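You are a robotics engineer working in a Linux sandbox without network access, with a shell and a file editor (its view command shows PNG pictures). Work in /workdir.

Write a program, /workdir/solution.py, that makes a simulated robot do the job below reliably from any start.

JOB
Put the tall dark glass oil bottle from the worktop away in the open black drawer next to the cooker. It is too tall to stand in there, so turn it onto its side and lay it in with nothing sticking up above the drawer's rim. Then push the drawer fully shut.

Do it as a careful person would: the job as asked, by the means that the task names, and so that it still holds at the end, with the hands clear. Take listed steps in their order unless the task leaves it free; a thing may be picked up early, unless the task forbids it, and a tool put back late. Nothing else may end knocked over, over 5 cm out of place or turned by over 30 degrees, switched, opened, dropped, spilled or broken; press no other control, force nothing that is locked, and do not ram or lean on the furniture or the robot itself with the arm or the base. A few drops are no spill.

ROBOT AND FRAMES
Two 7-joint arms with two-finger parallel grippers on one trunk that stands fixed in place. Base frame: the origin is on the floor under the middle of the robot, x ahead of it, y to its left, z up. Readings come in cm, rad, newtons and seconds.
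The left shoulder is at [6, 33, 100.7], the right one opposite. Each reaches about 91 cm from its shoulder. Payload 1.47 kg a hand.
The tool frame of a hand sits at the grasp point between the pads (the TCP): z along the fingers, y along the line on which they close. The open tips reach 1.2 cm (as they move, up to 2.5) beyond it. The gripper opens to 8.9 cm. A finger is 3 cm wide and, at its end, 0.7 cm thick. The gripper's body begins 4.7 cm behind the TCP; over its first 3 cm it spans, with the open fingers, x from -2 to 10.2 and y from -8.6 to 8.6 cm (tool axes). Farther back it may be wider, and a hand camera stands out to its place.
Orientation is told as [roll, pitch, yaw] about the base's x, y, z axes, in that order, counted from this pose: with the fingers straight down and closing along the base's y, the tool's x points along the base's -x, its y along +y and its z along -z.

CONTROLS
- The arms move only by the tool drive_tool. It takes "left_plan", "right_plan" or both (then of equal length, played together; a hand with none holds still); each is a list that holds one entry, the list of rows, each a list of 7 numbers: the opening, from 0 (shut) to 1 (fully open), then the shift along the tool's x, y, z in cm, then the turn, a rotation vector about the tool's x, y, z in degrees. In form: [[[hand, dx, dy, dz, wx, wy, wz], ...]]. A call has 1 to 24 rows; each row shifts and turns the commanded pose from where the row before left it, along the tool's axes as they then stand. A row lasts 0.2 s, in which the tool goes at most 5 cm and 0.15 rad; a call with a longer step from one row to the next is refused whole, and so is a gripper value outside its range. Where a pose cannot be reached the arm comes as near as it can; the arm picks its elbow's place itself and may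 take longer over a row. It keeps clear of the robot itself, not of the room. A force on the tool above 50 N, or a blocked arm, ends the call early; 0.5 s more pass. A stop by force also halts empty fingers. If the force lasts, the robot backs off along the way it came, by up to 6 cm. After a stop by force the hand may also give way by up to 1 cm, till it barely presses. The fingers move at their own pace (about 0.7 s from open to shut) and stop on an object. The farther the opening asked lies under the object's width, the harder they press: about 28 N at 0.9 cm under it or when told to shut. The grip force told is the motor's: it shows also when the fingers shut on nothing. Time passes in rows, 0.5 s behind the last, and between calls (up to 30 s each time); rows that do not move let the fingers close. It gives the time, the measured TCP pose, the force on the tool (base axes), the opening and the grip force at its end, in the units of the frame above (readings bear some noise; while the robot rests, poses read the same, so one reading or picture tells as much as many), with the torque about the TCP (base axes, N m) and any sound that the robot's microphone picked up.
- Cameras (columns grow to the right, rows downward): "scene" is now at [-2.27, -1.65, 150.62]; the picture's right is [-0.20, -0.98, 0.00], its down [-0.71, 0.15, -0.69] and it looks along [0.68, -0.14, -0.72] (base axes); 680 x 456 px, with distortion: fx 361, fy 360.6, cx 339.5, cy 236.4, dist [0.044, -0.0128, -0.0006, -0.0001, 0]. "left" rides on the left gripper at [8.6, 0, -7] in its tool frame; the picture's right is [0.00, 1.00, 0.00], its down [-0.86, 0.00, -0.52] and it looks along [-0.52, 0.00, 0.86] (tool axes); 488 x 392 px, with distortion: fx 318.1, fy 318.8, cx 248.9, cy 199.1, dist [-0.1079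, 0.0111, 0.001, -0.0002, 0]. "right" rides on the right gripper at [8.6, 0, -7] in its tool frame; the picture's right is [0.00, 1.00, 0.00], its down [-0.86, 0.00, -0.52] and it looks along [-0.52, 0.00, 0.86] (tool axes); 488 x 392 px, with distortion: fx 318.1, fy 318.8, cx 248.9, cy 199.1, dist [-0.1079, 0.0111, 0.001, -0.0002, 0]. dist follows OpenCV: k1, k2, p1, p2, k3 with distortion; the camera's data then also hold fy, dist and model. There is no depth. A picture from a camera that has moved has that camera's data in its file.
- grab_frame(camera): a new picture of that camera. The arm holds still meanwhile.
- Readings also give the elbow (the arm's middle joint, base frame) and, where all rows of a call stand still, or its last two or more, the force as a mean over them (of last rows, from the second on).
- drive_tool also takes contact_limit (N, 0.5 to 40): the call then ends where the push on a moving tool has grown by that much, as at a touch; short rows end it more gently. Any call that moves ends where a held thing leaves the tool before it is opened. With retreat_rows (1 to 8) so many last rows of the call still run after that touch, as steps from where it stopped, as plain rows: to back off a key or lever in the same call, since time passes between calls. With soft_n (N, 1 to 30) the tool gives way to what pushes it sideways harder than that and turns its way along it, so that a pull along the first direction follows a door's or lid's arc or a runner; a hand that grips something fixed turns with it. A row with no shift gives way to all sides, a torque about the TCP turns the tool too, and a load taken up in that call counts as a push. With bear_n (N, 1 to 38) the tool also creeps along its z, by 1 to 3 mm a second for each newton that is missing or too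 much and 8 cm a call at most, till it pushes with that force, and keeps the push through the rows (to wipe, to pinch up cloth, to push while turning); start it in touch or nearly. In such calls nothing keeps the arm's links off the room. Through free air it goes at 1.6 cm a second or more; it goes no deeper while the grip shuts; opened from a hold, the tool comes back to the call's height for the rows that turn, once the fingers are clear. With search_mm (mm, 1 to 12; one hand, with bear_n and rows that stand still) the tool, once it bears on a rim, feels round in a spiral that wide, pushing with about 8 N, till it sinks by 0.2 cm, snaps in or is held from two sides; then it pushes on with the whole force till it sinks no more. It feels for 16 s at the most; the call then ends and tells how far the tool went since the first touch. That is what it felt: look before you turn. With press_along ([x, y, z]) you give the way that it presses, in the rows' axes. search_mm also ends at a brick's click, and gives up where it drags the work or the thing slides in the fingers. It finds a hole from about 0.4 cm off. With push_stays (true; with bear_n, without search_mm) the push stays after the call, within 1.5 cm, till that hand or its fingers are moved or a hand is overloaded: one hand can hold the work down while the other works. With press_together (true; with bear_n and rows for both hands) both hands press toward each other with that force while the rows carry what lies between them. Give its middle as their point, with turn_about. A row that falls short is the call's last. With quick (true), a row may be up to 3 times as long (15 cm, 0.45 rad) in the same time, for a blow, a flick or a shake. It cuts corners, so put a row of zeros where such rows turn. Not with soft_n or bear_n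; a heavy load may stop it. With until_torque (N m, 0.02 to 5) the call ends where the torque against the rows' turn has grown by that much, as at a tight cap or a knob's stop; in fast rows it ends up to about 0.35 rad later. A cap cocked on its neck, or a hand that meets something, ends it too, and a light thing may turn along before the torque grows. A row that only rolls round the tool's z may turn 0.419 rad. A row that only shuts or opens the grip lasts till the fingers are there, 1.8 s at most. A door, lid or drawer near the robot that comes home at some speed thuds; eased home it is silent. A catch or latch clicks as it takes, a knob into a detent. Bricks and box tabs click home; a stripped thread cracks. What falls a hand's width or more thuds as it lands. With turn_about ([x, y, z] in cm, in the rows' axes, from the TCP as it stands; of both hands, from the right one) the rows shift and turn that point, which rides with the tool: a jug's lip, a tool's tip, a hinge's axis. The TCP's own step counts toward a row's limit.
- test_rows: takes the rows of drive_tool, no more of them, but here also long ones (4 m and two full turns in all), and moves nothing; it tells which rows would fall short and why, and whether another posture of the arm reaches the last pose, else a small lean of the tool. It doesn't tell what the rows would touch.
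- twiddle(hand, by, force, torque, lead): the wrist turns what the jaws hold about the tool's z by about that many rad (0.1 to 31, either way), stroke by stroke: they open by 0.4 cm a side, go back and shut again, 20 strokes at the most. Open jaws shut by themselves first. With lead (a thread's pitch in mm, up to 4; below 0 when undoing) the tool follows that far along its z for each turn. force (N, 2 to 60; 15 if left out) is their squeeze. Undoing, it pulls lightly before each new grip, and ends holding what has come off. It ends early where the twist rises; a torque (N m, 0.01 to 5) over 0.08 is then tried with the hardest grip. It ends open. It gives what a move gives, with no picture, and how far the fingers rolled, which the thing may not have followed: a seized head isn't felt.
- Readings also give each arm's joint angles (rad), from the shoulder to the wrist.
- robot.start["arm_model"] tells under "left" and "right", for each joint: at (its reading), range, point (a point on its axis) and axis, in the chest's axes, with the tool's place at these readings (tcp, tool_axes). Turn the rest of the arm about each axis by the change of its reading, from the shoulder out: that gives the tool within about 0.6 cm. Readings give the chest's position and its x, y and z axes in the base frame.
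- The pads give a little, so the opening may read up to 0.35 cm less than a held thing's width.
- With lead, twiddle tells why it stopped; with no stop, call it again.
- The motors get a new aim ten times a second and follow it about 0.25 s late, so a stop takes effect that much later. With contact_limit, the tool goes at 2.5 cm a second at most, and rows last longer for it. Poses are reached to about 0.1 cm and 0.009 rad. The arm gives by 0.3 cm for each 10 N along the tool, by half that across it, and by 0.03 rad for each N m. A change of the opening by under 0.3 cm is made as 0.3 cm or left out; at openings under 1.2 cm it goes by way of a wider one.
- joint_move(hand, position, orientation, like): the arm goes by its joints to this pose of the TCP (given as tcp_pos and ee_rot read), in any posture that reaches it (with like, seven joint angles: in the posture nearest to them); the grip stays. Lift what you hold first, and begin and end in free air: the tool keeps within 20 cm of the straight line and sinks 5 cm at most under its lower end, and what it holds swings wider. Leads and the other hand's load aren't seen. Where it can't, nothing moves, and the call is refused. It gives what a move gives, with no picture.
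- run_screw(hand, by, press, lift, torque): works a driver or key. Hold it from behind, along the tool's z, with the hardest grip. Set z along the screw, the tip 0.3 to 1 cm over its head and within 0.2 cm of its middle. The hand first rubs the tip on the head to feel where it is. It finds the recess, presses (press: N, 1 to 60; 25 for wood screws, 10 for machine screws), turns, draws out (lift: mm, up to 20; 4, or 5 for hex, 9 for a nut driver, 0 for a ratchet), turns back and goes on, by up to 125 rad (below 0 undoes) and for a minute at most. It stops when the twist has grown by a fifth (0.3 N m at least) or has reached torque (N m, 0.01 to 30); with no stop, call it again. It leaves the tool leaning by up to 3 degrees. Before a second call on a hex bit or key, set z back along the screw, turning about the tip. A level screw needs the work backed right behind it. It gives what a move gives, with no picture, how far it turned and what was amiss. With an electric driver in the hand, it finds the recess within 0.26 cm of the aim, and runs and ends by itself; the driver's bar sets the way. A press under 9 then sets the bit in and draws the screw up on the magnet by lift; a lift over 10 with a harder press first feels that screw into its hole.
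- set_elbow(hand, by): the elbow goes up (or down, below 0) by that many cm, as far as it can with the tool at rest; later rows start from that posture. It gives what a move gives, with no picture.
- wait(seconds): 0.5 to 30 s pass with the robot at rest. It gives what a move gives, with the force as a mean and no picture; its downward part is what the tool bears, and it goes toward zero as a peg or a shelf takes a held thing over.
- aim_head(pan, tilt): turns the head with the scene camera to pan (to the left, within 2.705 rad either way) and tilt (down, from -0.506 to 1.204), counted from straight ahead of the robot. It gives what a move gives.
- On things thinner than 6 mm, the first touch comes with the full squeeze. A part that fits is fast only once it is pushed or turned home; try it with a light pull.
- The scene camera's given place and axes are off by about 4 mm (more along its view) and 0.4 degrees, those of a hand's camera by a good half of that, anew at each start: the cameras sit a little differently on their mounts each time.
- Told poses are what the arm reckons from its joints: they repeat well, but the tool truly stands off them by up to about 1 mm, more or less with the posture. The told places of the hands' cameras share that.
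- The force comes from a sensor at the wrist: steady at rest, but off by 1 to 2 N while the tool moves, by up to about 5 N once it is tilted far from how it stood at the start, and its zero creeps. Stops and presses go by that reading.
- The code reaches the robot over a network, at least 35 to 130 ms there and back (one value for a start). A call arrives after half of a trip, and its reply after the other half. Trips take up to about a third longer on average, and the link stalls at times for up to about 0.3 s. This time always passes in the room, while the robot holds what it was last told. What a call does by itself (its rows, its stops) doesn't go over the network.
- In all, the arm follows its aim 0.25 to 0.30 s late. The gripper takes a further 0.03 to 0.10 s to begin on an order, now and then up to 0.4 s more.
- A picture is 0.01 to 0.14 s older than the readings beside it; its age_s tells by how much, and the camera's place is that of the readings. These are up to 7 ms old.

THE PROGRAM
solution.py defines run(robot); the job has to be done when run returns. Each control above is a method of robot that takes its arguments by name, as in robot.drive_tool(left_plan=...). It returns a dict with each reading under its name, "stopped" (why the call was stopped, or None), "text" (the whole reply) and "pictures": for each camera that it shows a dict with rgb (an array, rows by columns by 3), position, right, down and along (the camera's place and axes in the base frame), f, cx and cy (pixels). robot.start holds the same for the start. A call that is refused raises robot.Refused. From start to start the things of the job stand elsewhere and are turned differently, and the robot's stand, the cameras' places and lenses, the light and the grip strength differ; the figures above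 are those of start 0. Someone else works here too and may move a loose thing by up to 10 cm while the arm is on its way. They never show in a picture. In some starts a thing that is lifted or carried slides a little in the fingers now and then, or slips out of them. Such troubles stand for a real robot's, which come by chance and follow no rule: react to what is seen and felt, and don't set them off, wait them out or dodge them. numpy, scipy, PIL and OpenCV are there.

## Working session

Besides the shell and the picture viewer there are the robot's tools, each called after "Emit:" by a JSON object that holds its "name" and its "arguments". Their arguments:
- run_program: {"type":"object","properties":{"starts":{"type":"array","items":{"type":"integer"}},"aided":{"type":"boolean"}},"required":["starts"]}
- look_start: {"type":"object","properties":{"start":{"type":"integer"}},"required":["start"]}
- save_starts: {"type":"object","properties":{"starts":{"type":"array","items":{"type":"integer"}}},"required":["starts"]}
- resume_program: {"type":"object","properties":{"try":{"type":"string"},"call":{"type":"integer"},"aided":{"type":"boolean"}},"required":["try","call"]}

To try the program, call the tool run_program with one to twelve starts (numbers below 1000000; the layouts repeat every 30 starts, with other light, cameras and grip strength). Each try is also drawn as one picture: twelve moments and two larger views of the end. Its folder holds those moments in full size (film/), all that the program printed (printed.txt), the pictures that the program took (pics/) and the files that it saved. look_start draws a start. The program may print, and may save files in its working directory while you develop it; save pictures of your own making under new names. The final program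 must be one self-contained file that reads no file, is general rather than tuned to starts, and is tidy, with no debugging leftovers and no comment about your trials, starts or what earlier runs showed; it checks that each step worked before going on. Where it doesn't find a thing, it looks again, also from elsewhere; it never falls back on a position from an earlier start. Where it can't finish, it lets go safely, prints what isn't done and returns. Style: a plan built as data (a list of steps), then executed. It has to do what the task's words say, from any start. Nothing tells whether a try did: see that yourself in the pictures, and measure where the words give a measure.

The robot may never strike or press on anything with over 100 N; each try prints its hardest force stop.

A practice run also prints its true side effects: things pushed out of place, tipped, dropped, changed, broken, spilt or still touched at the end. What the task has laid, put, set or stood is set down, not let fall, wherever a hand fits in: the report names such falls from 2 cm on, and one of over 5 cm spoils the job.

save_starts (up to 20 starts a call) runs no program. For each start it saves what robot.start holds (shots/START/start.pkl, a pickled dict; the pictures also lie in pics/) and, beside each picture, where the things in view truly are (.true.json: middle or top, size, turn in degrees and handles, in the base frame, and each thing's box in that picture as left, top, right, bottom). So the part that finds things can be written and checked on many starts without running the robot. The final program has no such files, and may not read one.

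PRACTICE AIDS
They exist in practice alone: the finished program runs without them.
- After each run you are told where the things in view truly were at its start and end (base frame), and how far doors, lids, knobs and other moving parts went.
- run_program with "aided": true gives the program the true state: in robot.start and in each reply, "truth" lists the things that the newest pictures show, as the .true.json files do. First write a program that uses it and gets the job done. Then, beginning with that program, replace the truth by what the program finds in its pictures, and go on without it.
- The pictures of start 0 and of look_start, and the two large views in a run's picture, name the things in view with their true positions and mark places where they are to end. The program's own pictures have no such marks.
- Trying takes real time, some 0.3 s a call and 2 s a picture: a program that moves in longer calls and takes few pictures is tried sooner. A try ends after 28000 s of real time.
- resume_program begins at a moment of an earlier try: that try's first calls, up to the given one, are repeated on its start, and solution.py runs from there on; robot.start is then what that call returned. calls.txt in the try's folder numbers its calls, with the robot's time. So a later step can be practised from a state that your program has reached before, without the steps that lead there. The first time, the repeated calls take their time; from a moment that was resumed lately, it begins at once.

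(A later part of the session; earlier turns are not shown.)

```bash
cd /workdir/dev && ls -la && cat p0_head.py && cat p1_vision.py
```

```text
total 100
drwxr-xr-x 2 agent agent 4096 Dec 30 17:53 .
drwxr-xr-x 7 agent agent 4096 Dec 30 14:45 ..
-rw-r--r-- 1 agent agent 2095 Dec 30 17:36 carve.py
-rw-r--r-- 1 agent agent 2134 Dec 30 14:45 exp1.py
-rw-r--r-- 1 agent agent 4342 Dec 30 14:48 exp2.py
-rw-r--r-- 1 agent agent 1276 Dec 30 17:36 fitik.py
-rw-r--r-- 1 agent agent 1445 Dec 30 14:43 kin.py
-rw-r--r-- 1 agent agent 3760 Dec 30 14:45 lib.py
-rw-r--r-- 1 agent agent  618 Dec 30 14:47 mont.py
-rw-r--r-- 1 agent agent 1481 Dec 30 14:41 ortho.py
-rw-r--r-- 1 agent agent 2501 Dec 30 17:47 p0_head.py
-rw-r--r-- 1 agent agent 9288 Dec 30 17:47 p1_vision.py
-rw-r--r-- 1 agent agent 9491 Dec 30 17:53 p2_arm.py
-rwxr-xr-x 1 agent agent  288 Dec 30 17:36 show.sh
-rw-r--r-- 1 agent agent  898 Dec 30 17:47 t_ov.py
-rw-r--r-- 1 agent agent 1031 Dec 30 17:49 t_plan.py
-rw-r--r-- 1 agent agent  923 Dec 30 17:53 t_plan2.py
-rw-r--r-- 1 agent agent 1488 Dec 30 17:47 t_vis.py
-rw-r--r-- 1 agent agent 1999 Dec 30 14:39 util.py
-rw-r--r-- 1 agent agent 1579 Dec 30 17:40 wire.py
"""Lay the oil bottle in the open drawer beside the cooker and push the drawer shut.

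Lengths are in cm and angles in rad. The kitchen frame (u, v, z) has its origin on the floor
under the middle of the shut drawer's face: u points into the cabinet, v to its left, z up.
The bottle's frame has its origin in the middle of its foot and z along its neck.
"""
from collections import namedtuple

import cv2
import numpy as np
from scipy.ndimage import map_coordinates
from scipy.optimize import minimize
from scipy.spatial.transform import Rotation

UP = np.array([0.0, 0.0, 1.0])
FINGERS_DOWN = np.diag([-1.0, 1.0, -1.0])

# The furniture.
WORKTOP_Z, WORKTOP_EDGE_U, WORKTOP_UNDERSIDE_Z = 91.4, -2.4, 87.4
COOKER_V, SINK_SIDE_V, WALL_U = -19.8, 24.5, 60.0
FRONT_TOP_Z, FRONT_THICKNESS, FRONT_HALF = 69.5, 2.0, 19.4
TAB_OUT, TAB_IN, TAB_HALF = 2.7, 1.6, 3.1
RIM_Z, FLOOR_Z, BOX_HALF, BOX_INNER_HALF, BOX_LENGTH = 59.4, 43.7, 16.1, 14.9, 51.0

# The bottle: a square body with rounded corners, a shoulder and a neck.
BOTTLE_LENGTH, BOTTLE_HALF, BODY_LENGTH, CORNER_RADIUS = 28.8, 3.1, 18.0, 1.0

Pose = namedtuple("Pose", "at axes")


def unit(vector):
    return np.asarray(vector, float) / np.linalg.norm(vector)


def turn(axis, angle):
    x, y, z = axis
    cross = np.array([[0, -z, y], [z, 0, -x], [-y, x, 0]])
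    return np.eye(3) + np.sin(angle) * cross + (1 - np.cos(angle)) * cross @ cross


def turn_between(first, second):
    """Rotation vector, in base axes, that takes the first axes to the second."""
    return Rotation.from_matrix(second @ first.T).as_rotvec()


def bearing(vector):
    return np.arctan2(vector[1], vector[0])


def placed(pose, points):
    return pose.at + np.asarray(points, float) @ pose.axes.T


def local(pose, points):
    return (np.asarray(points, float) - pose.at) @ pose.axes


def grid(*spans):
    return np.stack(np.meshgrid(*spans, indexing="ij"), -1).reshape(-1, len(spans)).astype(float)


def ramp(value, low, high):
    return np.clip((value - low) / (high - low), 0, 1)


def climb(score, start, steps, tries=200):
    """Local maximum of score near start, and its value."""
    start, steps = np.asarray(start, float), np.asarray(steps, float)
    simplex = np.vstack([np.zeros(len(start)), np.eye(len(start))])
    best = minimize(lambda x: -score(start + x * steps), simplex[0], method="Nelder-Mead",
                    options=dict(initial_simplex=simplex, xatol=0.02, fatol=1e-4, maxfev=tries))
    return start + best.x * steps, -best.fun


# ---------------------------------------------------------------------------------------------
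# Seeing

class View:
    """A picture with its camera model, and maps of how pale, dark and wooden its pixels are."""

    def __init__(self, picture, camera):
        self.eye = np.asarray(picture["position"], float)
        self.axes = np.array([picture["right"], picture["down"], picture["along"]], float)
        self.focal = np.array([picture["f"], picture.get("fy", picture["f"])])
        self.middle = np.array([picture["cx"], picture["cy"]])
        self.dist = picture.get("dist", [0] * 5)
        rgb = cv2.GaussianBlur(np.asarray(picture["rgb"], np.float32), (0, 0), 0.6)
        if camera != "scene":
            rows, columns = np.indices(rgb.shape[:2])
            fingers = ((rows - self.middle[1] > 0.12 * self.focal[1])
                       & (abs(columns - self.middle[0]) > 0.33 * self.focal[0]))
            rgb[fingers] = np.nan
        high, low = rgb.max(2), rgb.min(2)
        white = np.nanpercentile(high, 90)
        yellow = rgb[..., 1] - rgb[..., 2]
        self.light = ramp(high / white, 0.15, 0.65)
        self.dark = 1 - ramp(high / white, 0.25, 0.42)
        self.pale = (1 - self.dark) * (1 - ramp(1 - low / (high + 1), 0.32, 0.45))
        self.wood = ramp(yellow / max(np.nanpercentile(yellow, 95), 50), 0.15, 0.8)

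    def project(self, points):
        seen = (points - self.eye) @ self.axes.T
        depth = np.maximum(seen[..., 2], 1e-3)
        x, y = np.clip(seen[..., 0] / depth, -1.6, 1.6), np.clip(seen[..., 1] / depth, -1.6, 1.6)
        k1, k2, p1, p2, k3 = self.dist
        r = x * x + y * y
        gain = 1 + r * (k1 + r * (k2 + r * k3))
        bent = np.stack([x * gain + 2 * p1 * x * y + p2 * (r + 2 * x * x),
                         y * gain + p1 * (r + 2 * y * y) + 2 * p2 * x * y], -1)
        return np.where(seen[..., 2:] > 1, bent * self.focal + self.middle, -1e4)

    def read(self, name, pixels):
        """The named map at these pixels; NaN outside the picture and on the hand's fingers."""
        values = map_coordinates(getattr(self, name), [pixels[..., 1], pixels[..., 0]],
                                 order=1, cval=np.nan)
        return values

    def sample(self, name, points):
        return self.read(name, self.project(points))


def known_mean(values, axis=None, fill=0.0):
    known = np.isfinite(values)
    count = known.sum(axis)
    return np.where(count > 0, np.where(known, values, 0).sum(axis) / np.maximum(count, 1), fill)


def floor_pose(x, y, yaw):
    return Pose(np.array([x, y, 0.0]), turn(UP, yaw))


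def edge(first, last, bright_side, count):
    """Points along an edge, each with the direction in which the brighter side lies."""
    return np.hstack([np.linspace(first, last, count), np.tile(bright_side, (count, 1))])


# Patches and edges of the open drawer, counted from the middle of its face.
DRAWER_PATCHES = [
    ("pale", FRONT_TOP_Z, grid([-2, -1, 0, 1], [-2, -1, 0, 1, 2])),
    ("dark", FRONT_TOP_Z, grid([1], [*range(-18, -5), *range(6, 19)])),
    ("pale", RIM_Z, grid(range(10, 32, 3), range(-13, 14, 2))),
    ("dark", RIM_Z, grid(range(8, 32, 3), [19, 21])),
    ("dark", RIM_Z, grid([-1, 1], range(-16, -4, 2))),
]
DRAWER_EDGES = np.vstack([
    edge([-TAB_OUT, -2.4, FRONT_TOP_Z], [-TAB_OUT, 2.4, FRONT_TOP_Z], [1, 0, 0], 6),
    edge([-2, TAB_HALF, FRONT_TOP_Z], [1, TAB_HALF, FRONT_TOP_Z], [0, -1, 0], 6),
    edge([-2, -TAB_HALF, FRONT_TOP_Z], [1, -TAB_HALF, FRONT_TOP_Z], [0, 1, 0], 6),
    edge([FRONT_THICKNESS, -15, FRONT_TOP_Z], [FRONT_THICKNESS, -4, FRONT_TOP_Z], [1, 0, 0], 10),
    edge([8, BOX_HALF, RIM_Z], [38, BOX_HALF, RIM_Z], [0, -1, 0], 24),
])
WORKTOP_EDGES = np.vstack([
    edge([WORKTOP_EDGE_U, -17, WORKTOP_UNDERSIDE_Z], [WORKTOP_EDGE_U, 22, WORKTOP_UNDERSIDE_Z],
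         [0, 0, 1], 24),
    edge([-55, SINK_SIDE_V, WORKTOP_UNDERSIDE_Z], [-5, SINK_SIDE_V, WORKTOP_UNDERSIDE_Z],
         [0, 0, 1], 16),
])

Kitchen = namedtuple("Kitchen", "frame opening")


def edge_contrast(views, frame, edges, reach=(0.5, 1.2)):
    steps = np.multiply.outer(reach, edges[:, 3:])
    return float(known_mean(np.array([
        view.sample("light", placed(frame, edges[:, :3] + steps))
        - view.sample("light", placed(frame, edges[:, :3] - steps)) for view in views])))


def find_drawer(views):
    """The kitchen's frame and how far the drawer stands open, or None."""
    xs, ys, margin = np.arange(-30, 150), np.arange(-110, 110), 42
    plans = {(name, z): known_mean(np.array([v.sample(name, grid(xs, ys, [z])) for v in views]), 0)
             .reshape(len(xs), len(ys)).astype(np.float32) for name, z, _ in DRAWER_PATCHES}
    inner = (len(xs) - 2 * margin, len(ys) - 2 * margin)
    match, guess = -1, None
    for yaw in np.radians(np.arange(-180, 180, 3)):
        total = np.zeros(inner, np.float32)
        for name, z, patch in DRAWER_PATCHES:
            cells = np.rint(patch @ turn(UP, yaw)[:2, :2].T).astype(int) + margin
            total += sum(plans[name, z][i:i + inner[0], j:j + inner[1]] for i, j in cells) / len(cells)
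        i, j = np.unravel_index(total.argmax(), inner)
        if total[i, j] / len(DRAWER_PATCHES) > match:
            match, guess = total[i, j] / len(DRAWER_PATCHES), (xs[i + margin], ys[j + margin], yaw)

    def shut_frame(x, y, yaw, opening):
        return floor_pose(x + opening * np.cos(yaw), y + opening * np.sin(yaw), yaw)

    def fit(guess, reach):
        return (edge_contrast(views, floor_pose(*guess[:3]), DRAWER_EDGES, reach)
                + edge_contrast(views, shut_frame(*guess), WORKTOP_EDGES, reach)) / 2

    wide = (0.7, 1.5, 3.0)
    guess = max(((*guess, opening) for opening in np.arange(15.0, 48)), key=lambda g: fit(g, wide))
    for reach in (wide, (0.5, 1.2)):
        guess, contrast = climb(lambda g: fit(g, reach), guess, [1, 1, 0.03, 1], 400)
    note("drawer", guess, match, contrast)
    if match < 0.7 or contrast < 0.25:
        return None
    return Kitchen(shut_frame(*guess), guess[3])


def body_rings():
    angles = np.radians([quarter + part for quarter in (0, 90, 180, 270) for part in (0, 30, 60, 90)])
    corners = np.repeat([[1, 1], [-1, 1], [-1, -1], [1, -1]], 4, 0) * (BOTTLE_HALF - CORNER_RADIUS)
    ring = corners + CORNER_RADIUS * np.c_[np.cos(angles), np.sin(angles)]
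    return np.vstack([np.c_[ring, np.full(len(ring), z)] for z in (0.2, BODY_LENGTH)])


BODY_RINGS = body_rings()


def outline_contrast(view, bottle, ground, reach):
    """How well the foot and the sides of the bottle's body stand out from the named ground."""
    pixels = view.project(placed(bottle, BODY_RINGS))
    if pixels.min() < -5e3:
        return 0.0
    hull = cv2.convexHull(pixels.astype(np.float32), returnPoints=False)[:, 0]
    following = np.roll(hull, -1)
    real = np.minimum(hull, following) < len(BODY_RINGS) // 2
    first, along = pixels[hull[real]], pixels[following[real]] - pixels[hull[real]]
    lengths = np.linalg.norm(along, axis=1) + 1e-6
    ends = np.cumsum(lengths)
    marks = (np.arange(120) + 0.5) / 120 * ends[-1]
    side = np.searchsorted(ends, marks)
    spots = first[side] + along[side] * (1 - (ends[side] - marks) / lengths[side])[:, None]
    outward = (along[:, ::-1] * [1, -1] / lengths[:, None])[side]
    steps = np.multiply.outer(reach, outward) * view.focal[0] / np.linalg.norm(bottle.at - view.eye)
    contrast = view.read(ground, spots + steps) - view.read(ground, spots - steps)
    return float(np.nansum(contrast) / max(np.isfinite(contrast).sum(), 0.7 * contrast.size))


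def standing(x, y, yaw):
    return Pose(np.array([x, y, WORKTOP_Z]), turn(UP, yaw))


def separate_peaks(guesses, scores, count, apart):
    peaks = []
    scores = scores.copy()
    for _ in range(count):
        peaks.append(guesses[scores.argmax()])
        scores[np.linalg.norm(guesses[:, :2] - peaks[-1][:2], axis=1) < apart] = -np.inf
    return peaks


def find_standing(view, kitchen):
    """The best fit of an upright bottle on the worktop, and how well it fits."""
    feet = placed(kitchen.frame, grid(np.arange(-1, 50, 0.8), np.arange(COOKER_V, 55, 0.8), [WORKTOP_Z]))
    ahead = (feet - view.eye) * [1, 1, 0]
    ahead /= np.linalg.norm(ahead, axis=1, keepdims=True)
    axes = np.stack([ahead, np.cross(UP, ahead), np.broadcast_to(UP, ahead.shape)], 1)

    def wood(points, fill):
        return np.nan_to_num(view.sample("wood", feet[:, None] + points @ axes), nan=fill).mean(1)

    heights = np.arange(1, 18, 2)
    scores = (wood(grid([0], [-5, 5], heights), 0.4) + 0.4 * wood(grid([-6], [-2, 0, 2], [0]), 0.4)
              - 1.4 * wood(np.vstack([grid([0], [-2.2, 0, 2.2], heights), grid([-2.5], [-1, 1], [0.5, 1])]), 0.6))
    fits = []
    for foot in separate_peaks(feet, scores, 3, 4.0):
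        fits += [climb(lambda g: outline_contrast(view, standing(*g), "wood", (0.4, 1.0)),
                       [*foot[:2], yaw], [0.8, 0.8, 0.25], 70) for yaw in np.radians([0, 30, 60])]
    fits.sort(key=lambda fit: -fit[1])
    guess, _ = max((climb(lambda g: outline_contrast(view, standing(*g), "wood", (0.12, 0.25, 0.5)),
                          fit[0], [0.3, 0.3, 0.1]) for fit in fits[:3]), key=lambda fit: fit[1])
    return standing(*guess), outline_contrast(view, standing(*guess), "wood", (0.6, 1.0))
```

```bash
cd /workdir/dev && cat p2_arm.py && cat lib.py && cat exp2.py && cat util.py
```

```text
# ---------------------------------------------------------------------------------------------
# Choosing postures

# Balls that cover the arm, as (link, x, y, z, radius) from the shoulder with all joints at zero.
LINK_BALLS = np.array([
    [2, 0, 0, 14, 4.8], [2, 0, 0, 21, 4.8], [2, 4, 2.5, 28.5, 5.0],
    [3, 5.2, -5.5, 29.3, 5.2], [3, 1.5, -5.5, 34, 5.0], [3, -2, -5.5, 38.5, 5.2],
    [3, -2.5, 0, 39, 5.0], [3, -2.5, 0, 45, 4.8],
    [4, -2.5, 0, 50, 4.8], [4, -2.5, -4, 56.5, 4.2], [4, -2.5, -4.5, 63.5, 4.6],
    [5, -2.5, 1.5, 63.5, 4.6], [5, -10.1, 1, 62.5, 4.8], [5, -10.1, 0, 69, 4.5],
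])
JOINT_SEEDS = np.array([[-0.7 * swivel, 0.7, swivel, 1.3, twist, bend, -twist]
                        for swivel in (-1.0, -0.5, 0.0, 0.5, 1.0)
                        for twist in (-1.5, 0.0, 1.5) for bend in (-0.5, 0.9)])
ROLLING_JOINTS = [0, 2, 4, 6]
TRUNK_PLATE = np.array([[[-20, -52, 70], [16, 52, 74.5]]])


def hand_balls(width):
    """Balls that cover the gripper at this opening and its camera, in the tool frame."""
    return np.array([[0, 0, -13, 4.5], [9.4, 0, -8.2, 2.2], [6, 0, -11, 2.0]]
                    + [ball for side in (-1, 1) for ball in (
                        [0, 1.5 * side, -8.5, 3.8], [0, (width / 2 + 2.4) * side, -5, 1.9],
                        [0, (width / 2 + 0.4) * side, 0.3, 1.5])])


def bottle_balls(bottle):
    heights, radii = [3, 7, 11, 15, 19, 23, 27], [3.8, 3.6, 3.6, 3.6, 3.6, 2.2, 2.0]
    return np.c_[placed(bottle, np.outer(heights, UP)), radii]


def furniture(opening):
    """Boxes, by two corners in the kitchen frame, that the arm has to keep off."""
    face = -opening
    return np.array([
        [[WORKTOP_EDGE_U, COOKER_V, WORKTOP_UNDERSIDE_Z - 2], [WALL_U, 200, WORKTOP_Z]],
        [[0, -200, FRONT_TOP_Z], [WALL_U, 200, WORKTOP_Z]],
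        [[-200, SINK_SIDE_V, 0], [0, 90, WORKTOP_Z]],
        [[WALL_U, -200, 0], [WALL_U + 20, 200, 250]],
        [[-7.7, -120, 0], [WALL_U, COOKER_V, 92.5]],
        [[-1, -120, 90], [WALL_U, COOKER_V - 1, 95.5]],
        [[-10, -120, 78], [0, COOKER_V - 6, 86]],
        [[-13.5, -120, 67.5], [0, COOKER_V - 3, 72]],
        [[face, -FRONT_HALF, 40], [face + FRONT_THICKNESS, FRONT_HALF, FRONT_TOP_Z]],
        [[face - TAB_OUT, -TAB_HALF, FRONT_TOP_Z - 1.5], [face + 1, TAB_HALF, FRONT_TOP_Z]],
        [[face + 1, -BOX_HALF, 41], [face + BOX_LENGTH, -BOX_INNER_HALF, RIM_Z]],
        [[face + 1, BOX_INNER_HALF, 41], [face + BOX_LENGTH, BOX_HALF, RIM_Z]],
    ])


def box_gaps(centres, boxes):
    outside = np.maximum(boxes[:, 0] - centres[..., None, :], centres[..., None, :] - boxes[:, 1])
    return (np.linalg.norm(np.maximum(outside, 0), axis=-1) + np.minimum(outside.max(-1), 0)).min(-1)


def waypoints(poses, stride, swing):
    """Even steps from the first pose through the others, straight from one to the next."""
    path = []
    for first, second in zip(poses, poses[1:]):
        shift, rotation = second.at - first.at, turn_between(first.axes, second.axes)
        count = max(1, int(np.ceil(max(np.linalg.norm(shift) / stride, np.linalg.norm(rotation) / swing))))
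        path += [Pose(first.at + part * shift, Rotation.from_rotvec(part * rotation).as_matrix() @ first.axes)
                 for part in np.arange(1, count + 1) / count]
    return path


class Arm:
    """Kinematics of one arm. Postures come in batches, one to a row."""

    def __init__(self, start, hand):
        model = start["arm_model"][hand]
        chest = Pose(np.array(start["chest position"]), np.array(start["chest axes"]).T)
        self.reading = np.array(model["at"])
        self.low, self.high = np.array(model["range"]).T
        self.points = placed(chest, model["point"])
        self.axes = np.array([chest.axes @ unit(axis) for axis in model["axis"]])
        self.tool = Pose(placed(chest, model["tcp"]),
                         Rotation.from_matrix(chest.axes @ np.array(model["tool_axes"]).T).as_matrix())
        self.shoulder = self.points[0]
        self.links = LINK_BALLS[:, 0].astype(int)
        turns, shifts = self.frames(np.zeros((1, 7)))
        upright = self.shoulder + LINK_BALLS[:, 1:4] @ chest.axes.T
        self.centres = np.einsum("bji,bj->bi", turns[0, self.links], upright - shifts[0, self.links])

    def frames(self, postures):
        turns = np.tile(np.eye(3), (len(postures), 8, 1, 1))
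        shifts = np.zeros((len(postures), 8, 3))
        for joint, (point, axis) in enumerate(zip(self.points, self.axes)):
            own = Rotation.from_rotvec(np.outer(postures[:, joint] - self.reading[joint], axis)).as_matrix()
            turns[:, joint + 1] = turns[:, joint] @ own
            shifts[:, joint + 1] = shifts[:, joint] + (turns[:, joint] - turns[:, joint + 1]) @ point
        return turns[:, 1:], shifts[:, 1:]

    def pose(self, posture):
        turns, shifts = self.frames(np.array([posture]))
        return Pose(turns[0, 6] @ self.tool.at + shifts[0, 6], turns[0, 6] @ self.tool.axes)

    def approach(self, postures, goal, rounds):
        """The least joint motion towards the goal, as rows make it, and the error that is left."""
        lever = 30.0
        for done in range(rounds + 1):
            turns, shifts = self.frames(postures)
            tcp = turns[:, 6] @ self.tool.at + shifts[:, 6]
            twist = Rotation.from_matrix(goal.axes @ (turns[:, 6] @ self.tool.axes).transpose(0, 2, 1))
            error = np.hstack([(goal.at - tcp) / lever, twist.as_rotvec()])
            if done == rounds:
                return postures, lever * np.linalg.norm(error, axis=1)
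            axes = np.einsum("njab,jb->nja", turns, self.axes)
            points = np.einsum("njab,jb->nja", turns, self.points) + shifts
            columns = np.concatenate([np.cross(axes, tcp[:, None] - points) / lever, axes], 2)
            normal = columns.transpose(0, 2, 1) @ columns + 3e-4 * np.eye(6)
            step = (columns @ np.linalg.solve(normal, error[..., None]))[..., 0]
            postures = postures + step / np.maximum(1, abs(step).max(1, keepdims=True) / 0.3)

    def solutions(self, goal):
        seeds = JOINT_SEEDS + np.eye(7)[0] * bearing(goal.at - self.shoulder)
        postures, error = self.approach(seeds, goal, 30)
        postures[:, ROLLING_JOINTS] = (postures[:, ROLLING_JOINTS] + np.pi) % (2 * np.pi) - np.pi
        return postures[error < 0.05]

    def balls(self, postures, carried):
        """Centres and radii of the balls round the links and of those that ride with the tool."""
        turns, shifts = self.frames(postures)
        links = np.r_[self.links, np.full(len(carried), 6)]
        centres = np.vstack([self.centres, placed(self.tool, carried[:, :3])])
        return (np.einsum("nbij,bj->nbi", turns[:, links], centres) + shifts[:, links],
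                np.r_[LINK_BALLS[:, 4], carried[:, 3]])


class Room:
    """What one arm has to keep off, and the postures in which it does."""

    def __init__(self, arm, kitchen, carried, loose):
        self.arm, self.kitchen, self.carried, self.loose = arm, kitchen, carried, loose

    def clearance(self, postures):
        centres, radii = self.arm.balls(postures, self.carried)
        gaps = np.minimum(box_gaps(local(self.kitchen.frame, centres), furniture(self.kitchen.opening)),
                          box_gaps(centres, TRUNK_PLATE))
        apart = np.linalg.norm(centres[:, :, None] - self.loose[:, :3], axis=-1) - self.loose[:, 3]
        return (np.minimum(gaps, apart.min(-1)) - radii).min(1)

    def sweep_is_clear(self, first, second):
        gaps = self.clearance(np.linspace(first, second, 40))
        return gaps.min() >= min(3.0, gaps[0] - 0.3, gaps[-1] - 0.3)

    def routes(self, poses, hardest):
        """Postures at the first pose from which rows lead through all the others, best first.

        Each comes as (merit, posture, clearance); hardest is the index of the pose to solve for.
        """
        postures = self.arm.solutions(poses[hardest])
        if not len(postures):
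            return []
        stages, errors = [postures], [np.zeros(len(postures))]
        for leg, end in ((poses[hardest:], None), (poses[hardest::-1], 0)):
            moving = postures
            for pose in waypoints(leg, 1.5, 0.08):
                moving, error = self.arm.approach(moving, pose, 2)
                stages.insert(len(stages) if end is None else end, moving)
                errors.append(error)
        stages = np.array(stages)
        gap = self.clearance(stages.reshape(-1, 7)).reshape(stages.shape[:2]).min(0)
        slack = np.minimum(stages - self.arm.low, self.arm.high - stages).min((0, 2))
        jerk = abs(np.diff(stages, axis=0, prepend=stages[:1])).max((0, 2))
        askew = abs(stages[..., [2, 4, 6]]).mean(0) @ [0.8, 0.3, 0.15]
        merit = np.minimum(gap, 4) + 3 * np.minimum(slack, 0.5) - 6 * jerk - askew
        good = (np.max(errors, 0) < 0.15) & (slack > 0.12) & (gap > 0.5) & (jerk < 0.45)
        return [(merit[i], stages[0, i], gap[i]) for i in np.argsort(-merit) if good[i]]


def level_grip(heading, pitch):
    """Tool axes with the fingers along the heading, pitched down, and the camera above them."""
    along = np.array([np.cos(heading) * np.cos(pitch), np.sin(heading) * np.cos(pitch), -np.sin(pitch)])
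    across = np.array([np.sin(heading), -np.cos(heading), 0.0])
    return np.c_[np.cross(across, along), across, along]


def backed(pose, distance, rise=0.0):
    return Pose(pose.at - distance * pose.axes[:, 2] + rise * UP, pose.axes)


import numpy as np, cv2, pickle
from scipy.spatial.transform import Rotation as Rot
from scipy.optimize import least_squares
np.set_printoptions(precision=2,suppress=True,linewidth=200)
R0=np.diag([-1.,1,-1]);UP=np.array([0,0,1.])
rad=np.radians
def unit(v): v=np.asarray(v,float); return v/np.linalg.norm(v)
def axrot(a,t):
    x,y,z=a;Kk=np.array([[0,-z,y],[z,0,-x],[-y,x,0]]);return np.eye(3)+np.sin(t)*Kk+(1-np.cos(t))*Kk@Kk
class Arm:
    def __init__(s,start,hand):
        m=start['arm_model'][hand];C=np.array(start['chest axes']).T;o=np.array(start['chest position'])
        s.at=np.array(m['at']);s.lo,s.hi=np.array(m['range']).T
        s.pt=np.array(m['point'])@C.T+o;s.ax=np.array([unit(a) for a in m['axis']])@C.T
        s.tcp=C@m['tcp']+o;s.R=Rot.from_matrix(C@np.array(m['tool_axes']).T).as_matrix()
    def fk(s,q):
        R=np.eye(3);t=np.zeros(3);P=[];A=[]
        for i in range(7):
            P.append(R@s.pt[i]+t);A.append(R@s.ax[i])
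            Q=axrot(s.ax[i],q[i]-s.at[i]);t=R@(s.pt[i]-Q@s.pt[i])+t;R=R@Q
        return R@s.tcp+t,R@s.R,np.array(P),np.array(A)
    def ik(s,p,R,q0,w=.3):
        def f(q):
            pp,RR,_,_=s.fk(q)
            return np.r_[pp-p,30*Rot.from_matrix(RR@R.T).as_rotvec(),w*q[2]]
        r=least_squares(f,np.clip(q0,s.lo+.06,s.hi-.06),bounds=(s.lo+.05,s.hi-.05),max_nfev=80)
        return r.x,np.linalg.norm(r.fun[:6])
def side(az,tilt):
    z=np.array([np.cos(az)*np.cos(tilt),np.sin(az)*np.cos(tilt),-np.sin(tilt)]);y=np.array([np.sin(az),-np.cos(az),0])
    return np.c_[np.cross(y,z),y,z]
class Bot:
    def __init__(s,robot):
        s.r=robot;s.last=robot.start;s.arm={h:Arm(robot.start,h) for h in('left','right')};s.grip={'left':1.,'right':1.};s.n=0
    def pose(s,h='right'):
        return np.array(s.last[h+'_tcp_pos']),Rot.from_euler('xyz',s.last[h+'_ee_rot']).as_matrix()@R0
    def q(s,h='right'): return np.array(s.last[h+'_joint angles'])
    def call(s,name,tag='',**k):
        r=getattr(s.r,name)(**k);s.n+=1
        if 'right_tcp_pos' in r:
            s.last=r;h='right'
            print(f"[{s.n}] {name} {tag} t={r['time_s']} p={r[h+'_tcp_pos']} rot={r[h+'_ee_rot']} q={s.q()} el={r[h+'_elbow']} F={r[h+'_force']} T={r[h+'_torque']} w={r[h+'_gripper_width']} ff={r[h+'_finger_force']} stop={r['stopped']} pics={list(r.get('pictures') or [])}")
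        else: print(f'[{s.n}]',name,tag,r['text'][:600])
        return r
    def rows(s,h,poses,grip=None):
        p,R=s.pose(h);out=[]
        for pp,RR in poses:
            out.append([s.grip[h],*(R.T@(pp-p)),*np.degrees(Rot.from_matrix(R.T@RR).as_rotvec())]);p,R=pp,RR
        return [[float(x) for x in r] for r in out]
    def go(s,p1,R1=None,h='right',step=3.,turn=.12,tag='',**k):
        for _ in range(6):
            p,R=s.pose(h);R1=R if R1 is None else R1
            w=Rot.from_matrix(R.T@R1).as_rotvec()
            n=max(1,int(np.ceil(max(np.linalg.norm(p1-p)/step,np.linalg.norm(w)/turn))))
            poses=[(p+(p1-p)*t,R@Rot.from_rotvec(w*t).as_matrix()) for t in np.arange(1,n+1)/n][:24]
            r=s.call('drive_tool',tag,**{h+'_plan':[s.rows(h,poses)]},**k)
            if r['stopped'] or n<=24: break
        p,R=s.pose(h);print('      err',p1-p,np.degrees(Rot.from_matrix(R1@R.T).as_rotvec()))
        return r
    def jm(s,h,p,R,q0,tag=''):
        q,e=s.arm[h].ik(p,R,np.array(q0,float));print('   ik',q,round(e,2))
        return s.call('joint_move',tag,hand=h,position=[float(x) for x in p],orientation=[float(x) for x in Rot.from_matrix(R@R0).as_euler('xyz')],like=[float(x) for x in q])
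    def setgrip(s,g,h='right',n=1):
        s.grip[h]=g
        return s.call('drive_tool','grip',**{h+'_plan':[[[g,0,0,0,0,0,0]]*n]})
    def pic(s,c): return s.call('grab_frame',c,camera=c)['pictures'][c]
def things(r):
    t=r.get('truth') or []
    if isinstance(t,dict): t=t['things']
    return {x['name']:x for x in t}
def wdist(S,p,R):
    d=S-(p-24.7*R[:,2]);a=d@R[:,2]
    return np.hypot(a,np.linalg.norm(d-a*R[:,2])-7.6)
def run(robot):
    b=Bot(robot);data=[];th=things(robot.start)
    def look(c,tag):
        r=b.call('grab_frame',c,camera=c);t=things(r);th.update(t)
        data.append(dict(tag=tag,cam=c,pic=r['pictures'][c],truth=t,pose=b.pose(),q=b.q()))
        bt=t.get('olive oil bottle')
        if bt:
            p,R=b.pose();print('   truth',tag,bt['centre'],bt['yaw'],bt['tilt'],'in hand',R.T@(np.array(bt['centre'])-p))
    try: job(robot,b,th,look)
    finally: pickle.dump(data,open('data.pkl','wb'))
def job(robot,b,th,look):
    dr=th['left cabinet middle drawer']
    H=np.array(dr['handles'][0])*[1,1,0];U=-unit(dr['axis']);V=np.cross(UP,U)
    D=lambda u,v,z:H+u*U+v*V+z*UP
    S=b.arm['right'].pt[0];al=rad(15)
    b.go(np.array([28,32,130.]),R0@np.eye(3),h='left',step=4)
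    b.jm('right',np.array([46,-42,118.]),side(rad(0),rad(15)),[-.2,-.3,0,2.4,0,-.5,0],'ready')
    b.call('aim_head',pan=-0.05,tilt=0.72)
    look('scene','survey');look('right','survey');look('left','survey')
    def bottle():
        bt=th['olive oil bottle'];c=np.array(bt['centre']);c[2]=91.4+12.5;return c,rad(bt['yaw'])
    for attempt in range(3):
        c,yaw=bottle();r0=np.arctan2(c[1]-S[1],c[0]-S[0])
        Rv=side(r0,al);b.go(c-24*Rv[:,2]+2*UP,Rv,tag='view');look('right','view');look('scene','view')
        c,yaw=bottle();r0=np.arctan2(c[1]-S[1],c[0]-S[0])
        dev=(yaw-r0+np.pi/4)%(np.pi/2)-np.pi/4
        for f in np.linspace(1,0,41):
            Rg=side(r0+f*dev,al)
            if wdist(S,c,Rg)<64.2: break
        print('D',np.linalg.norm(c-S),'dev',np.degrees(dev),'used',np.degrees(f*dev),'wd',wdist(S,c,Rg))
        ok=True
        for s in (13,7):
            b.go(c-s*Rg[:,2],Rg,tag=f'near{s}');look('right',f'near{s}')
            if np.linalg.norm(bottle()[0]-c)>.5: print('MOVED',c,bottle()[0]);ok=False;break
        if ok: break
    b.go(c,Rg,step=1.2,tag='in');look('right','in')
    b.setgrip(0);look('right','grip')
    r=b.go(c+5*UP,step=1.5,tag='lift');look('right','lift');look('scene','lift')
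    def lost(r):
        if r['stopped'] or r['right_gripper_width']<3:
            print('TROUBLE',r['text']);b.call('wait',seconds=1.5);look('right','lost');look('scene','lost');look('left','lost');return True
    if lost(r): return
    p1=D(18,-4,110);a1=np.arctan2(p1[1]-S[1],p1[0]-S[0])
    r=b.go(p1,side(a1,al),tag='back');look('right','back');look('scene','back');look('left','back')
    if lost(r): return
    r=b.go(D(19,-4,95),side(a1,np.pi/2),tag='pitch');look('right','pitch')
    if lost(r): return
    Rl=axrot(V,-al)@np.c_[-U,V,-UP]
    r=b.go(D(22,-4,82),Rl,tag='roll');look('right','roll');look('scene','roll');look('left','roll')
    if lost(r): return
    for v in np.arange(-1,-6.1,-.5):
        if wdist(S,D(24.5,v,46),Rl)<63.5: break
    print('v',v,wdist(S,D(24.5,v,46),Rl))
    r=b.go(D(24.5,v,64),Rl,tag='down')
    if lost(r): return
    r=b.go(D(24.5,v,50),Rl,step=2,tag='down');look('right','low');look('scene','low');look('left','low')
    if lost(r): return
    r=b.go(D(24.5,v,44),Rl,step=.3,tag='touch',contact_limit=8);look('right','touch')
    r=b.setgrip((b.last['right_gripper_width']+1.6)/8.87)
    p,R=b.pose()
    b.go(p-7*R[:,2],step=1.5);look('right','up')
    b.go(D(14,-4,80));look('right','check');look('scene','check');look('left','check')
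    b.grip['right']=0
    Rp=lambda a:axrot(V,-rad(a))@np.c_[-U,V,-UP]
    b.go(D(-4,-8,78),Rp(15),tag='over');b.go(D(-4,-8,66),Rp(15),tag='front');look('right','front');look('scene','front')
    b.go(D(3,-8,66),Rp(15),step=.5,tag='meet',contact_limit=3)
    b.go(D(10,-8,66),Rp(22),step=.5,tag='push',contact_limit=38)
    b.go(D(20,-8,65),Rp(32),step=.5,tag='push',contact_limit=38)
    b.go(D(30,-8,65),Rp(40),step=.5,tag='push',contact_limit=38);look('scene','push')
    b.go(D(37,-8,65),Rp(40),step=.5,tag='push',contact_limit=38)
    r=b.go(D(42,-8,65),Rp(40),step=.21,tag='home',contact_limit=20);print(r['text'][-300:]);print('uvz',(b.pose()[0]-H)@np.c_[U,V,UP]);look('scene','home');look('left','home')
    b.go(D(18,-8,76),Rp(40),tag='away');look('right','shut');look('scene','shut');look('left','shut')
import pickle, json, numpy as np, cv2
from PIL import Image
def start(i): return pickle.load(open(f'/workdir/shots/{i}/start.pkl','rb'))
def truth(i):
    th={}
    for c in ['scene','left','right']:
        for t in json.load(open(f'/workdir/shots/{i}/pics/000_{c}.true.json'))['things']: th.setdefault(t['name'],t)
    return th
def loadpic(path):
    p=json.load(open(path[:-4]+'.json'))
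    p={k:(np.array(v) if isinstance(v,list) else v) for k,v in p.items()}
    p['rgb']=np.array(Image.open(path).convert('RGB'))
    return p
def K(p): return np.array([[p['f'],0,p['cx']],[0,p['fy'],p['cy']],[0,0,1.]])
def R(p): return np.array([p['right'],p['down'],p['along']],float)
def proj(p,X):
    X=np.asarray(X,float); c=(X-p['position'])@R(p).T
    x=c[...,0]/c[...,2]; y=c[...,1]/c[...,2]; k1,k2,p1,p2,k3=p['dist']
    r=x*x+y*y; g=1+k1*r+k2*r*r+k3*r**3
    return np.stack([p['f']*(x*g+2*p1*x*y+p2*(r+2*x*x))+p['cx'],p['fy']*(y*g+p1*(r+2*y*y)+2*p2*x*y)+p['cy']],-1)
def ray(p,uv):
    uv=np.asarray(uv,float).reshape(-1,1,2)
    n=cv2.undistortPoints(uv,K(p),np.asarray(p['dist'],float)).reshape(-1,2)
    d=np.c_[n,np.ones(len(n))]@R(p)
    return d/np.linalg.norm(d,axis=1,keepdims=True)
def tri(obs):
    A=np.zeros((3,3));b=np.zeros(3)
    for o,d in obs:
        M=np.eye(3)-np.outer(d,d);A+=M;b+=M@o
    X=np.linalg.solve(A,b)
    return X,[round(float(np.linalg.norm(np.cross(X-o,d))),2) for o,d in obs]
def crop(img,box,s,gamma=1.0,grid=20):
    x0,y0,x1,y1=box
    c=img[y0:y1,x0:x1]
    c=(255*(c/255.)**gamma).astype(np.uint8)
    c=cv2.resize(c,None,fx=s,fy=s,interpolation=cv2.INTER_CUBIC)
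    if grid:
      for x in range((x0//grid+1)*grid,x1,grid):
        X=int((x-x0+.5)*s); cv2.line(c,(X,0),(X,8),(0,255,0),1); cv2.putText(c,str(x),(X-12,20),0,.4,(0,255,0),1)
      for y in range((y0//grid+1)*grid,y1,grid):
        Y=int((y-y0+.5)*s); cv2.line(c,(0,Y),(8,Y),(0,255,0),1); cv2.putText(c,str(y),(10,Y+4),0,.4,(0,255,0),1)
    return c
def save(c,n): Image.fromarray(c).save(n)
```

```bash
cd /workdir/dev && cat t_vis.py t_ov.py t_plan.py t_plan2.py show.sh mont.py; ls ../runs ../runs/004_start9 ../runs/004_start9/pics; cat ../shots/0/pics/000_scene.true.json | head -c 5000
```

```text
import sys,time,glob,pickle
import util
NOTE={}
def note(k,*a): NOTE[k]=a
exec(open('p0_head.py').read()+open('p1_vision.py').read())
np.set_printoptions(precision=2,suppress=True,linewidth=200)
def tk(i):
    h=np.array(util.truth(i%30)['left cabinet middle drawer']['handles'][0])*[1,1,0]
    return Kitchen(Pose(h+42.35*np.array([1,-1,0])/2**.5,turn(UP,-np.pi/4)),40.)
def berr(b,t,eye):
    e=b.at[:2]-t['centre'][:2];d=unit((b.at-eye)[:2])
    return np.array([e@d,d[0]*e[1]-d[1]*e[0],(np.degrees(bearing(b.axes[:,0]))-t['yaw']+45)%90-45])
if __name__=='__main__':
  if sys.argv[1]=='d':
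    for i in range(30):
        s=util.start(i);t0=time.time();V=[View(p,c) for c,p in s['pictures'].items()]
        k=find_drawer(V);T=tk(i);dt=time.time()-t0
        b,sc=find_standing(V[0],T)
        print(i,k and (local(T.frame,k.frame.at)[:2],round(np.degrees(bearing(k.frame.axes[:,0]))+45,2),round(k.opening,2)),np.array(NOTE['drawer'][1:]),round(dt,1),'| bottle',berr(b,util.truth(i)['olive oil bottle'],V[0].eye),round(sc,2),round(time.time()-t0-dt,1))
  else:
    for f in sorted(glob.glob(sys.argv[2]+'/data.pkl')):
        i=int(f.split('start')[1].split('/')[0])
        for d in pickle.load(open(f,'rb')):
            if d['tag'] in('survey','view','near13','near7') and d['cam']!='left' and 'olive oil bottle' in d['truth']:
                v=View(d['pic'],d['cam']);b,sc=find_standing(v,tk(i));print(i,d['tag'],d['cam'],berr(b,d['truth']['olive oil bottle'],v.eye),round(sc,2))
from t_vis import *
ims=[];ws=[]
for i,tag in [(22,'near13'),(5,'near13'),(7,'view'),(8,'view'),(9,'near13')]:
    d=[x for x in pickle.load(open(f'../runs/004_start{i}/data.pkl','rb')) if x['tag']==tag and x['cam']=='right'][0]
    v=View(d['pic'],'right');t=d['truth']['olive oil bottle'];b=standing(*t['centre'][:2],np.radians(t['yaw']))
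    px=v.project(placed(b,BODY_RINGS));x0=int(px[:,0].mean())-80;y1=min(392,int(px[:,1].max())+15);y0=max(0,y1-300)
    for L,src in ((ims,d['pic']['rgb']),(ws,np.repeat((np.nan_to_num(v.wood)*255).astype(np.uint8)[...,None],3,2))):
        c=np.zeros((300,160,3),np.uint8);c[:y1-y0]=src[y0:y1,x0:x0+160];c=cv2.resize(c,None,fx=2.5,fy=2.5,interpolation=cv2.INTER_CUBIC)
        for q in (px-[x0,y0]+.5)*2.5-.5: cv2.circle(c,tuple(np.round(q).astype(int)),2,(255,0,0),-1)
        L.append(c)
util.save(np.vstack([np.hstack(ims),np.hstack(ws)]),'/tmp/a.png')
from t_vis import *
exec(open('p2_arm.py').read())
s=util.start(0);arm=Arm(s,'right')
far=np.array([[0,0,300.,1]])
HOME=np.array([-0.35,-0.45,0,2.5,0,-0.3,0]);print(arm.pose(HOME))
for i in [0,3,5,9,22,1]:
    k=tk(i);print('start',i)
    K=lambda u,v,z,lean,roll=0:Pose(placed(k.frame,[u,v,z]),k.frame.axes@turn([1,0,0],np.radians(roll))@turn([0,1,0],-np.radians(lean))@FINGERS_DOWN)
    room=Room(arm,k,hand_balls(7.8),far);t0=time.time()
    for roll in (0,8):
      for v in (0,-2,-4,-6):
        r=room.routes([K(-21,v,90,15,roll),K(-18,v,66,15,roll),K(-18,v,45.5,15,roll)],2)
        print('  lay',roll,v,[(round(m,1),q,round(g,1)) for m,q,g in r[:1]])
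    print(time.time()-t0)
    for v in (-11,-8,8):
      for l0,l1 in [(15,40),(20,32),(30,45)]:
        out=[]
        for op,u,l in ((40,-47,l0),(0,-2.5,l1)):
            room=Room(arm,Kitchen(k.frame,op),hand_balls(0)[[0,1,2,3,6]],far)
            r=room.routes([K(u,v,65.5,l)],0);out+=[(round(m,1),q,round(g,1)) for m,q,g in r[:1]]
        print('  push',v,l0,l1,out)
from t_vis import *
exec(open('p2_arm.py').read())
s=util.start(0);arm=Arm(s,'right')
far=np.array([[0,0,300.,1]])
for i in [3]:
    k=tk(i);print('start',i,local(k.frame,arm.shoulder))
    K=lambda u,v,z,lean,roll=0,yaw=0:Pose(placed(k.frame,[u,v,z]),k.frame.axes@turn(UP,np.radians(yaw))@turn([1,0,0],np.radians(roll))@turn([0,1,0],-np.radians(lean))@FINGERS_DOWN)
    room=Room(arm,k,hand_balls(7.6),far)
    for yaw in (0,25):
     for roll in (0,8,14,20):
      for v in (-1,-3,-5,-6):
        g=K(-18.5,v,46.2,15,roll,yaw);Q=arm.solutions(g)
        d=local(g,arm.shoulder)+[0,0,24.7];wd=np.hypot(d[2],np.hypot(d[0],d[1])-7.6)
        if not len(Q): continue
        c=room.clearance(Q);j=np.argmax(np.minimum(c,3)-abs(Q[:,2])*.5)
        r=room.routes([K(-21,v,90,15,roll,yaw),K(-18.5,v,66,15,roll,yaw),g],2)
        print(yaw,roll,v,'wd',round(wd,1),Q[j],round(c[j],1),[(round(m,1),round(g,1)) for m,q,g in r[:1]])
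#!/bin/bash
grep -E '^\[|^D |^v |MOVED|truth (lift|back|pitch|roll|low|touch|up|check|grip)' $1/printed.txt | grep -v grab_frame | sed -e 's/pics=.*//' -e 's/drive_tool //' -e 's/stop=None//' -e 's/ rot=\[[^]]*\]//' -e 's/ T=\[[^]]*\]//' -e 's/ el=\[[^]]*\]//' | cut -c1-${2:-230} | uniq
import sys
from PIL import Image, ImageDraw
def mont(files,out,cols=4,scale=1):
    ims=[Image.open(f).convert('RGB') for f in files]
    w=max(i.width for i in ims);h=max(i.height for i in ims)
    W=Image.new('RGB',(w*cols,h*((len(ims)+cols-1)//cols)))
    for j,(i,f) in enumerate(zip(ims,files)):
        ImageDraw.Draw(i).text((4,4),'/'.join(f.split('/')[-3:]),fill=(0,255,0))
        W.paste(i,(w*(j%cols),h*(j//cols)))
    if scale!=1: W=W.resize((int(W.width*scale),int(W.height*scale)),Image.LANCZOS)
    W.save(out)
if __name__=='__main__': mont(sys.argv[4:],sys.argv[1],int(sys.argv[2]),float(sys.argv[3]))
../runs:
003_start0
004_start22
004_start3
004_start5
004_start7
004_start8
004_start9

../runs/004_start9:
calls.txt
data.pkl
film
film.png
pics
printed.txt
solution.py

../runs/004_start9/pics:
000_left.json
000_left.png
000_right.json
000_right.png
000_scene.json
000_scene.png
005_scene.json
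005_scene.png
006_right.json
006_right.png
007_left.json
007_left.png
009_right.json
009_right.png
010_scene.json
010_scene.png
012_right.json
012_right.png
014_right.json
014_right.png
016_right.json
016_right.png
019_right.json
019_right.png
021_right.json
021_right.png
022_scene.json
022_scene.png
024_right.json
024_right.png
025_scene.json
025_scene.png
026_left.json
026_left.png
028_right.json
028_right.png
031_right.json
031_right.png
032_scene.json
032_scene.png
033_left.json
033_left.png
036_right.json
036_right.png
037_scene.json
037_scene.png
038_left.json
038_left.png
040_right.json
040_right.png
044_right.json
044_right.png
046_right.json
046_right.png
047_scene.json
047_scene.png
048_left.json
048_left.png
051_right.json
051_right.png
052_scene.json
052_scene.png
059_scene.json
059_scene.png
063_scene.json
063_scene.png
064_left.json
064_left.png
066_right.json
066_right.png
067_scene.json
067_scene.png
068_left.json
068_left.png
{"time_s": 0.0, "things": [{"name": "olive oil bottle", "centre": [82.9, -11.2, 105.8], "size": [6.2, 6.2, 28.8], "yaw": -169.0, "tilt": 0, "foot_top_z": [91.4, 120.2], "box": [290, 63, 322, 170]}, {"name": "left cabinet middle drawer", "centre": [61.1, 4.3, 50.5], "handles": [[46.1, 19.2, 69.6]], "moves": "slides", "axis": [-0.71, 0.71, 0.0], "now": 40.0, "shut_open": [0.0, 42.0], "box": [167, 221, 363, 417]}, {"name": "front left knob", "centre": [49.4, -28.3, 82.1], "handles": [[48.9, -27.8, 82.1]], "moves": "turns", "axis": [-0.71, 0.71, 0.0], "pivot": [50.4, -29.3, 82.1], "now": 0.0, "shut_open": [0.0, 160.0], "box": [392, 253, 415, 277]}, {"name": "back left knob", "centre": [40.9, -36.8, 82.1], "handles": [[40.4, -36.3, 82.1]], "moves": "turns", "axis": [-0.71, 0.71, 0.0], "pivot": [41.9, -37.8, 82.1], "now": 0.0, "shut_open":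 [0.0, 160.0], "box": [439, 274, 464, 301]}]}
```

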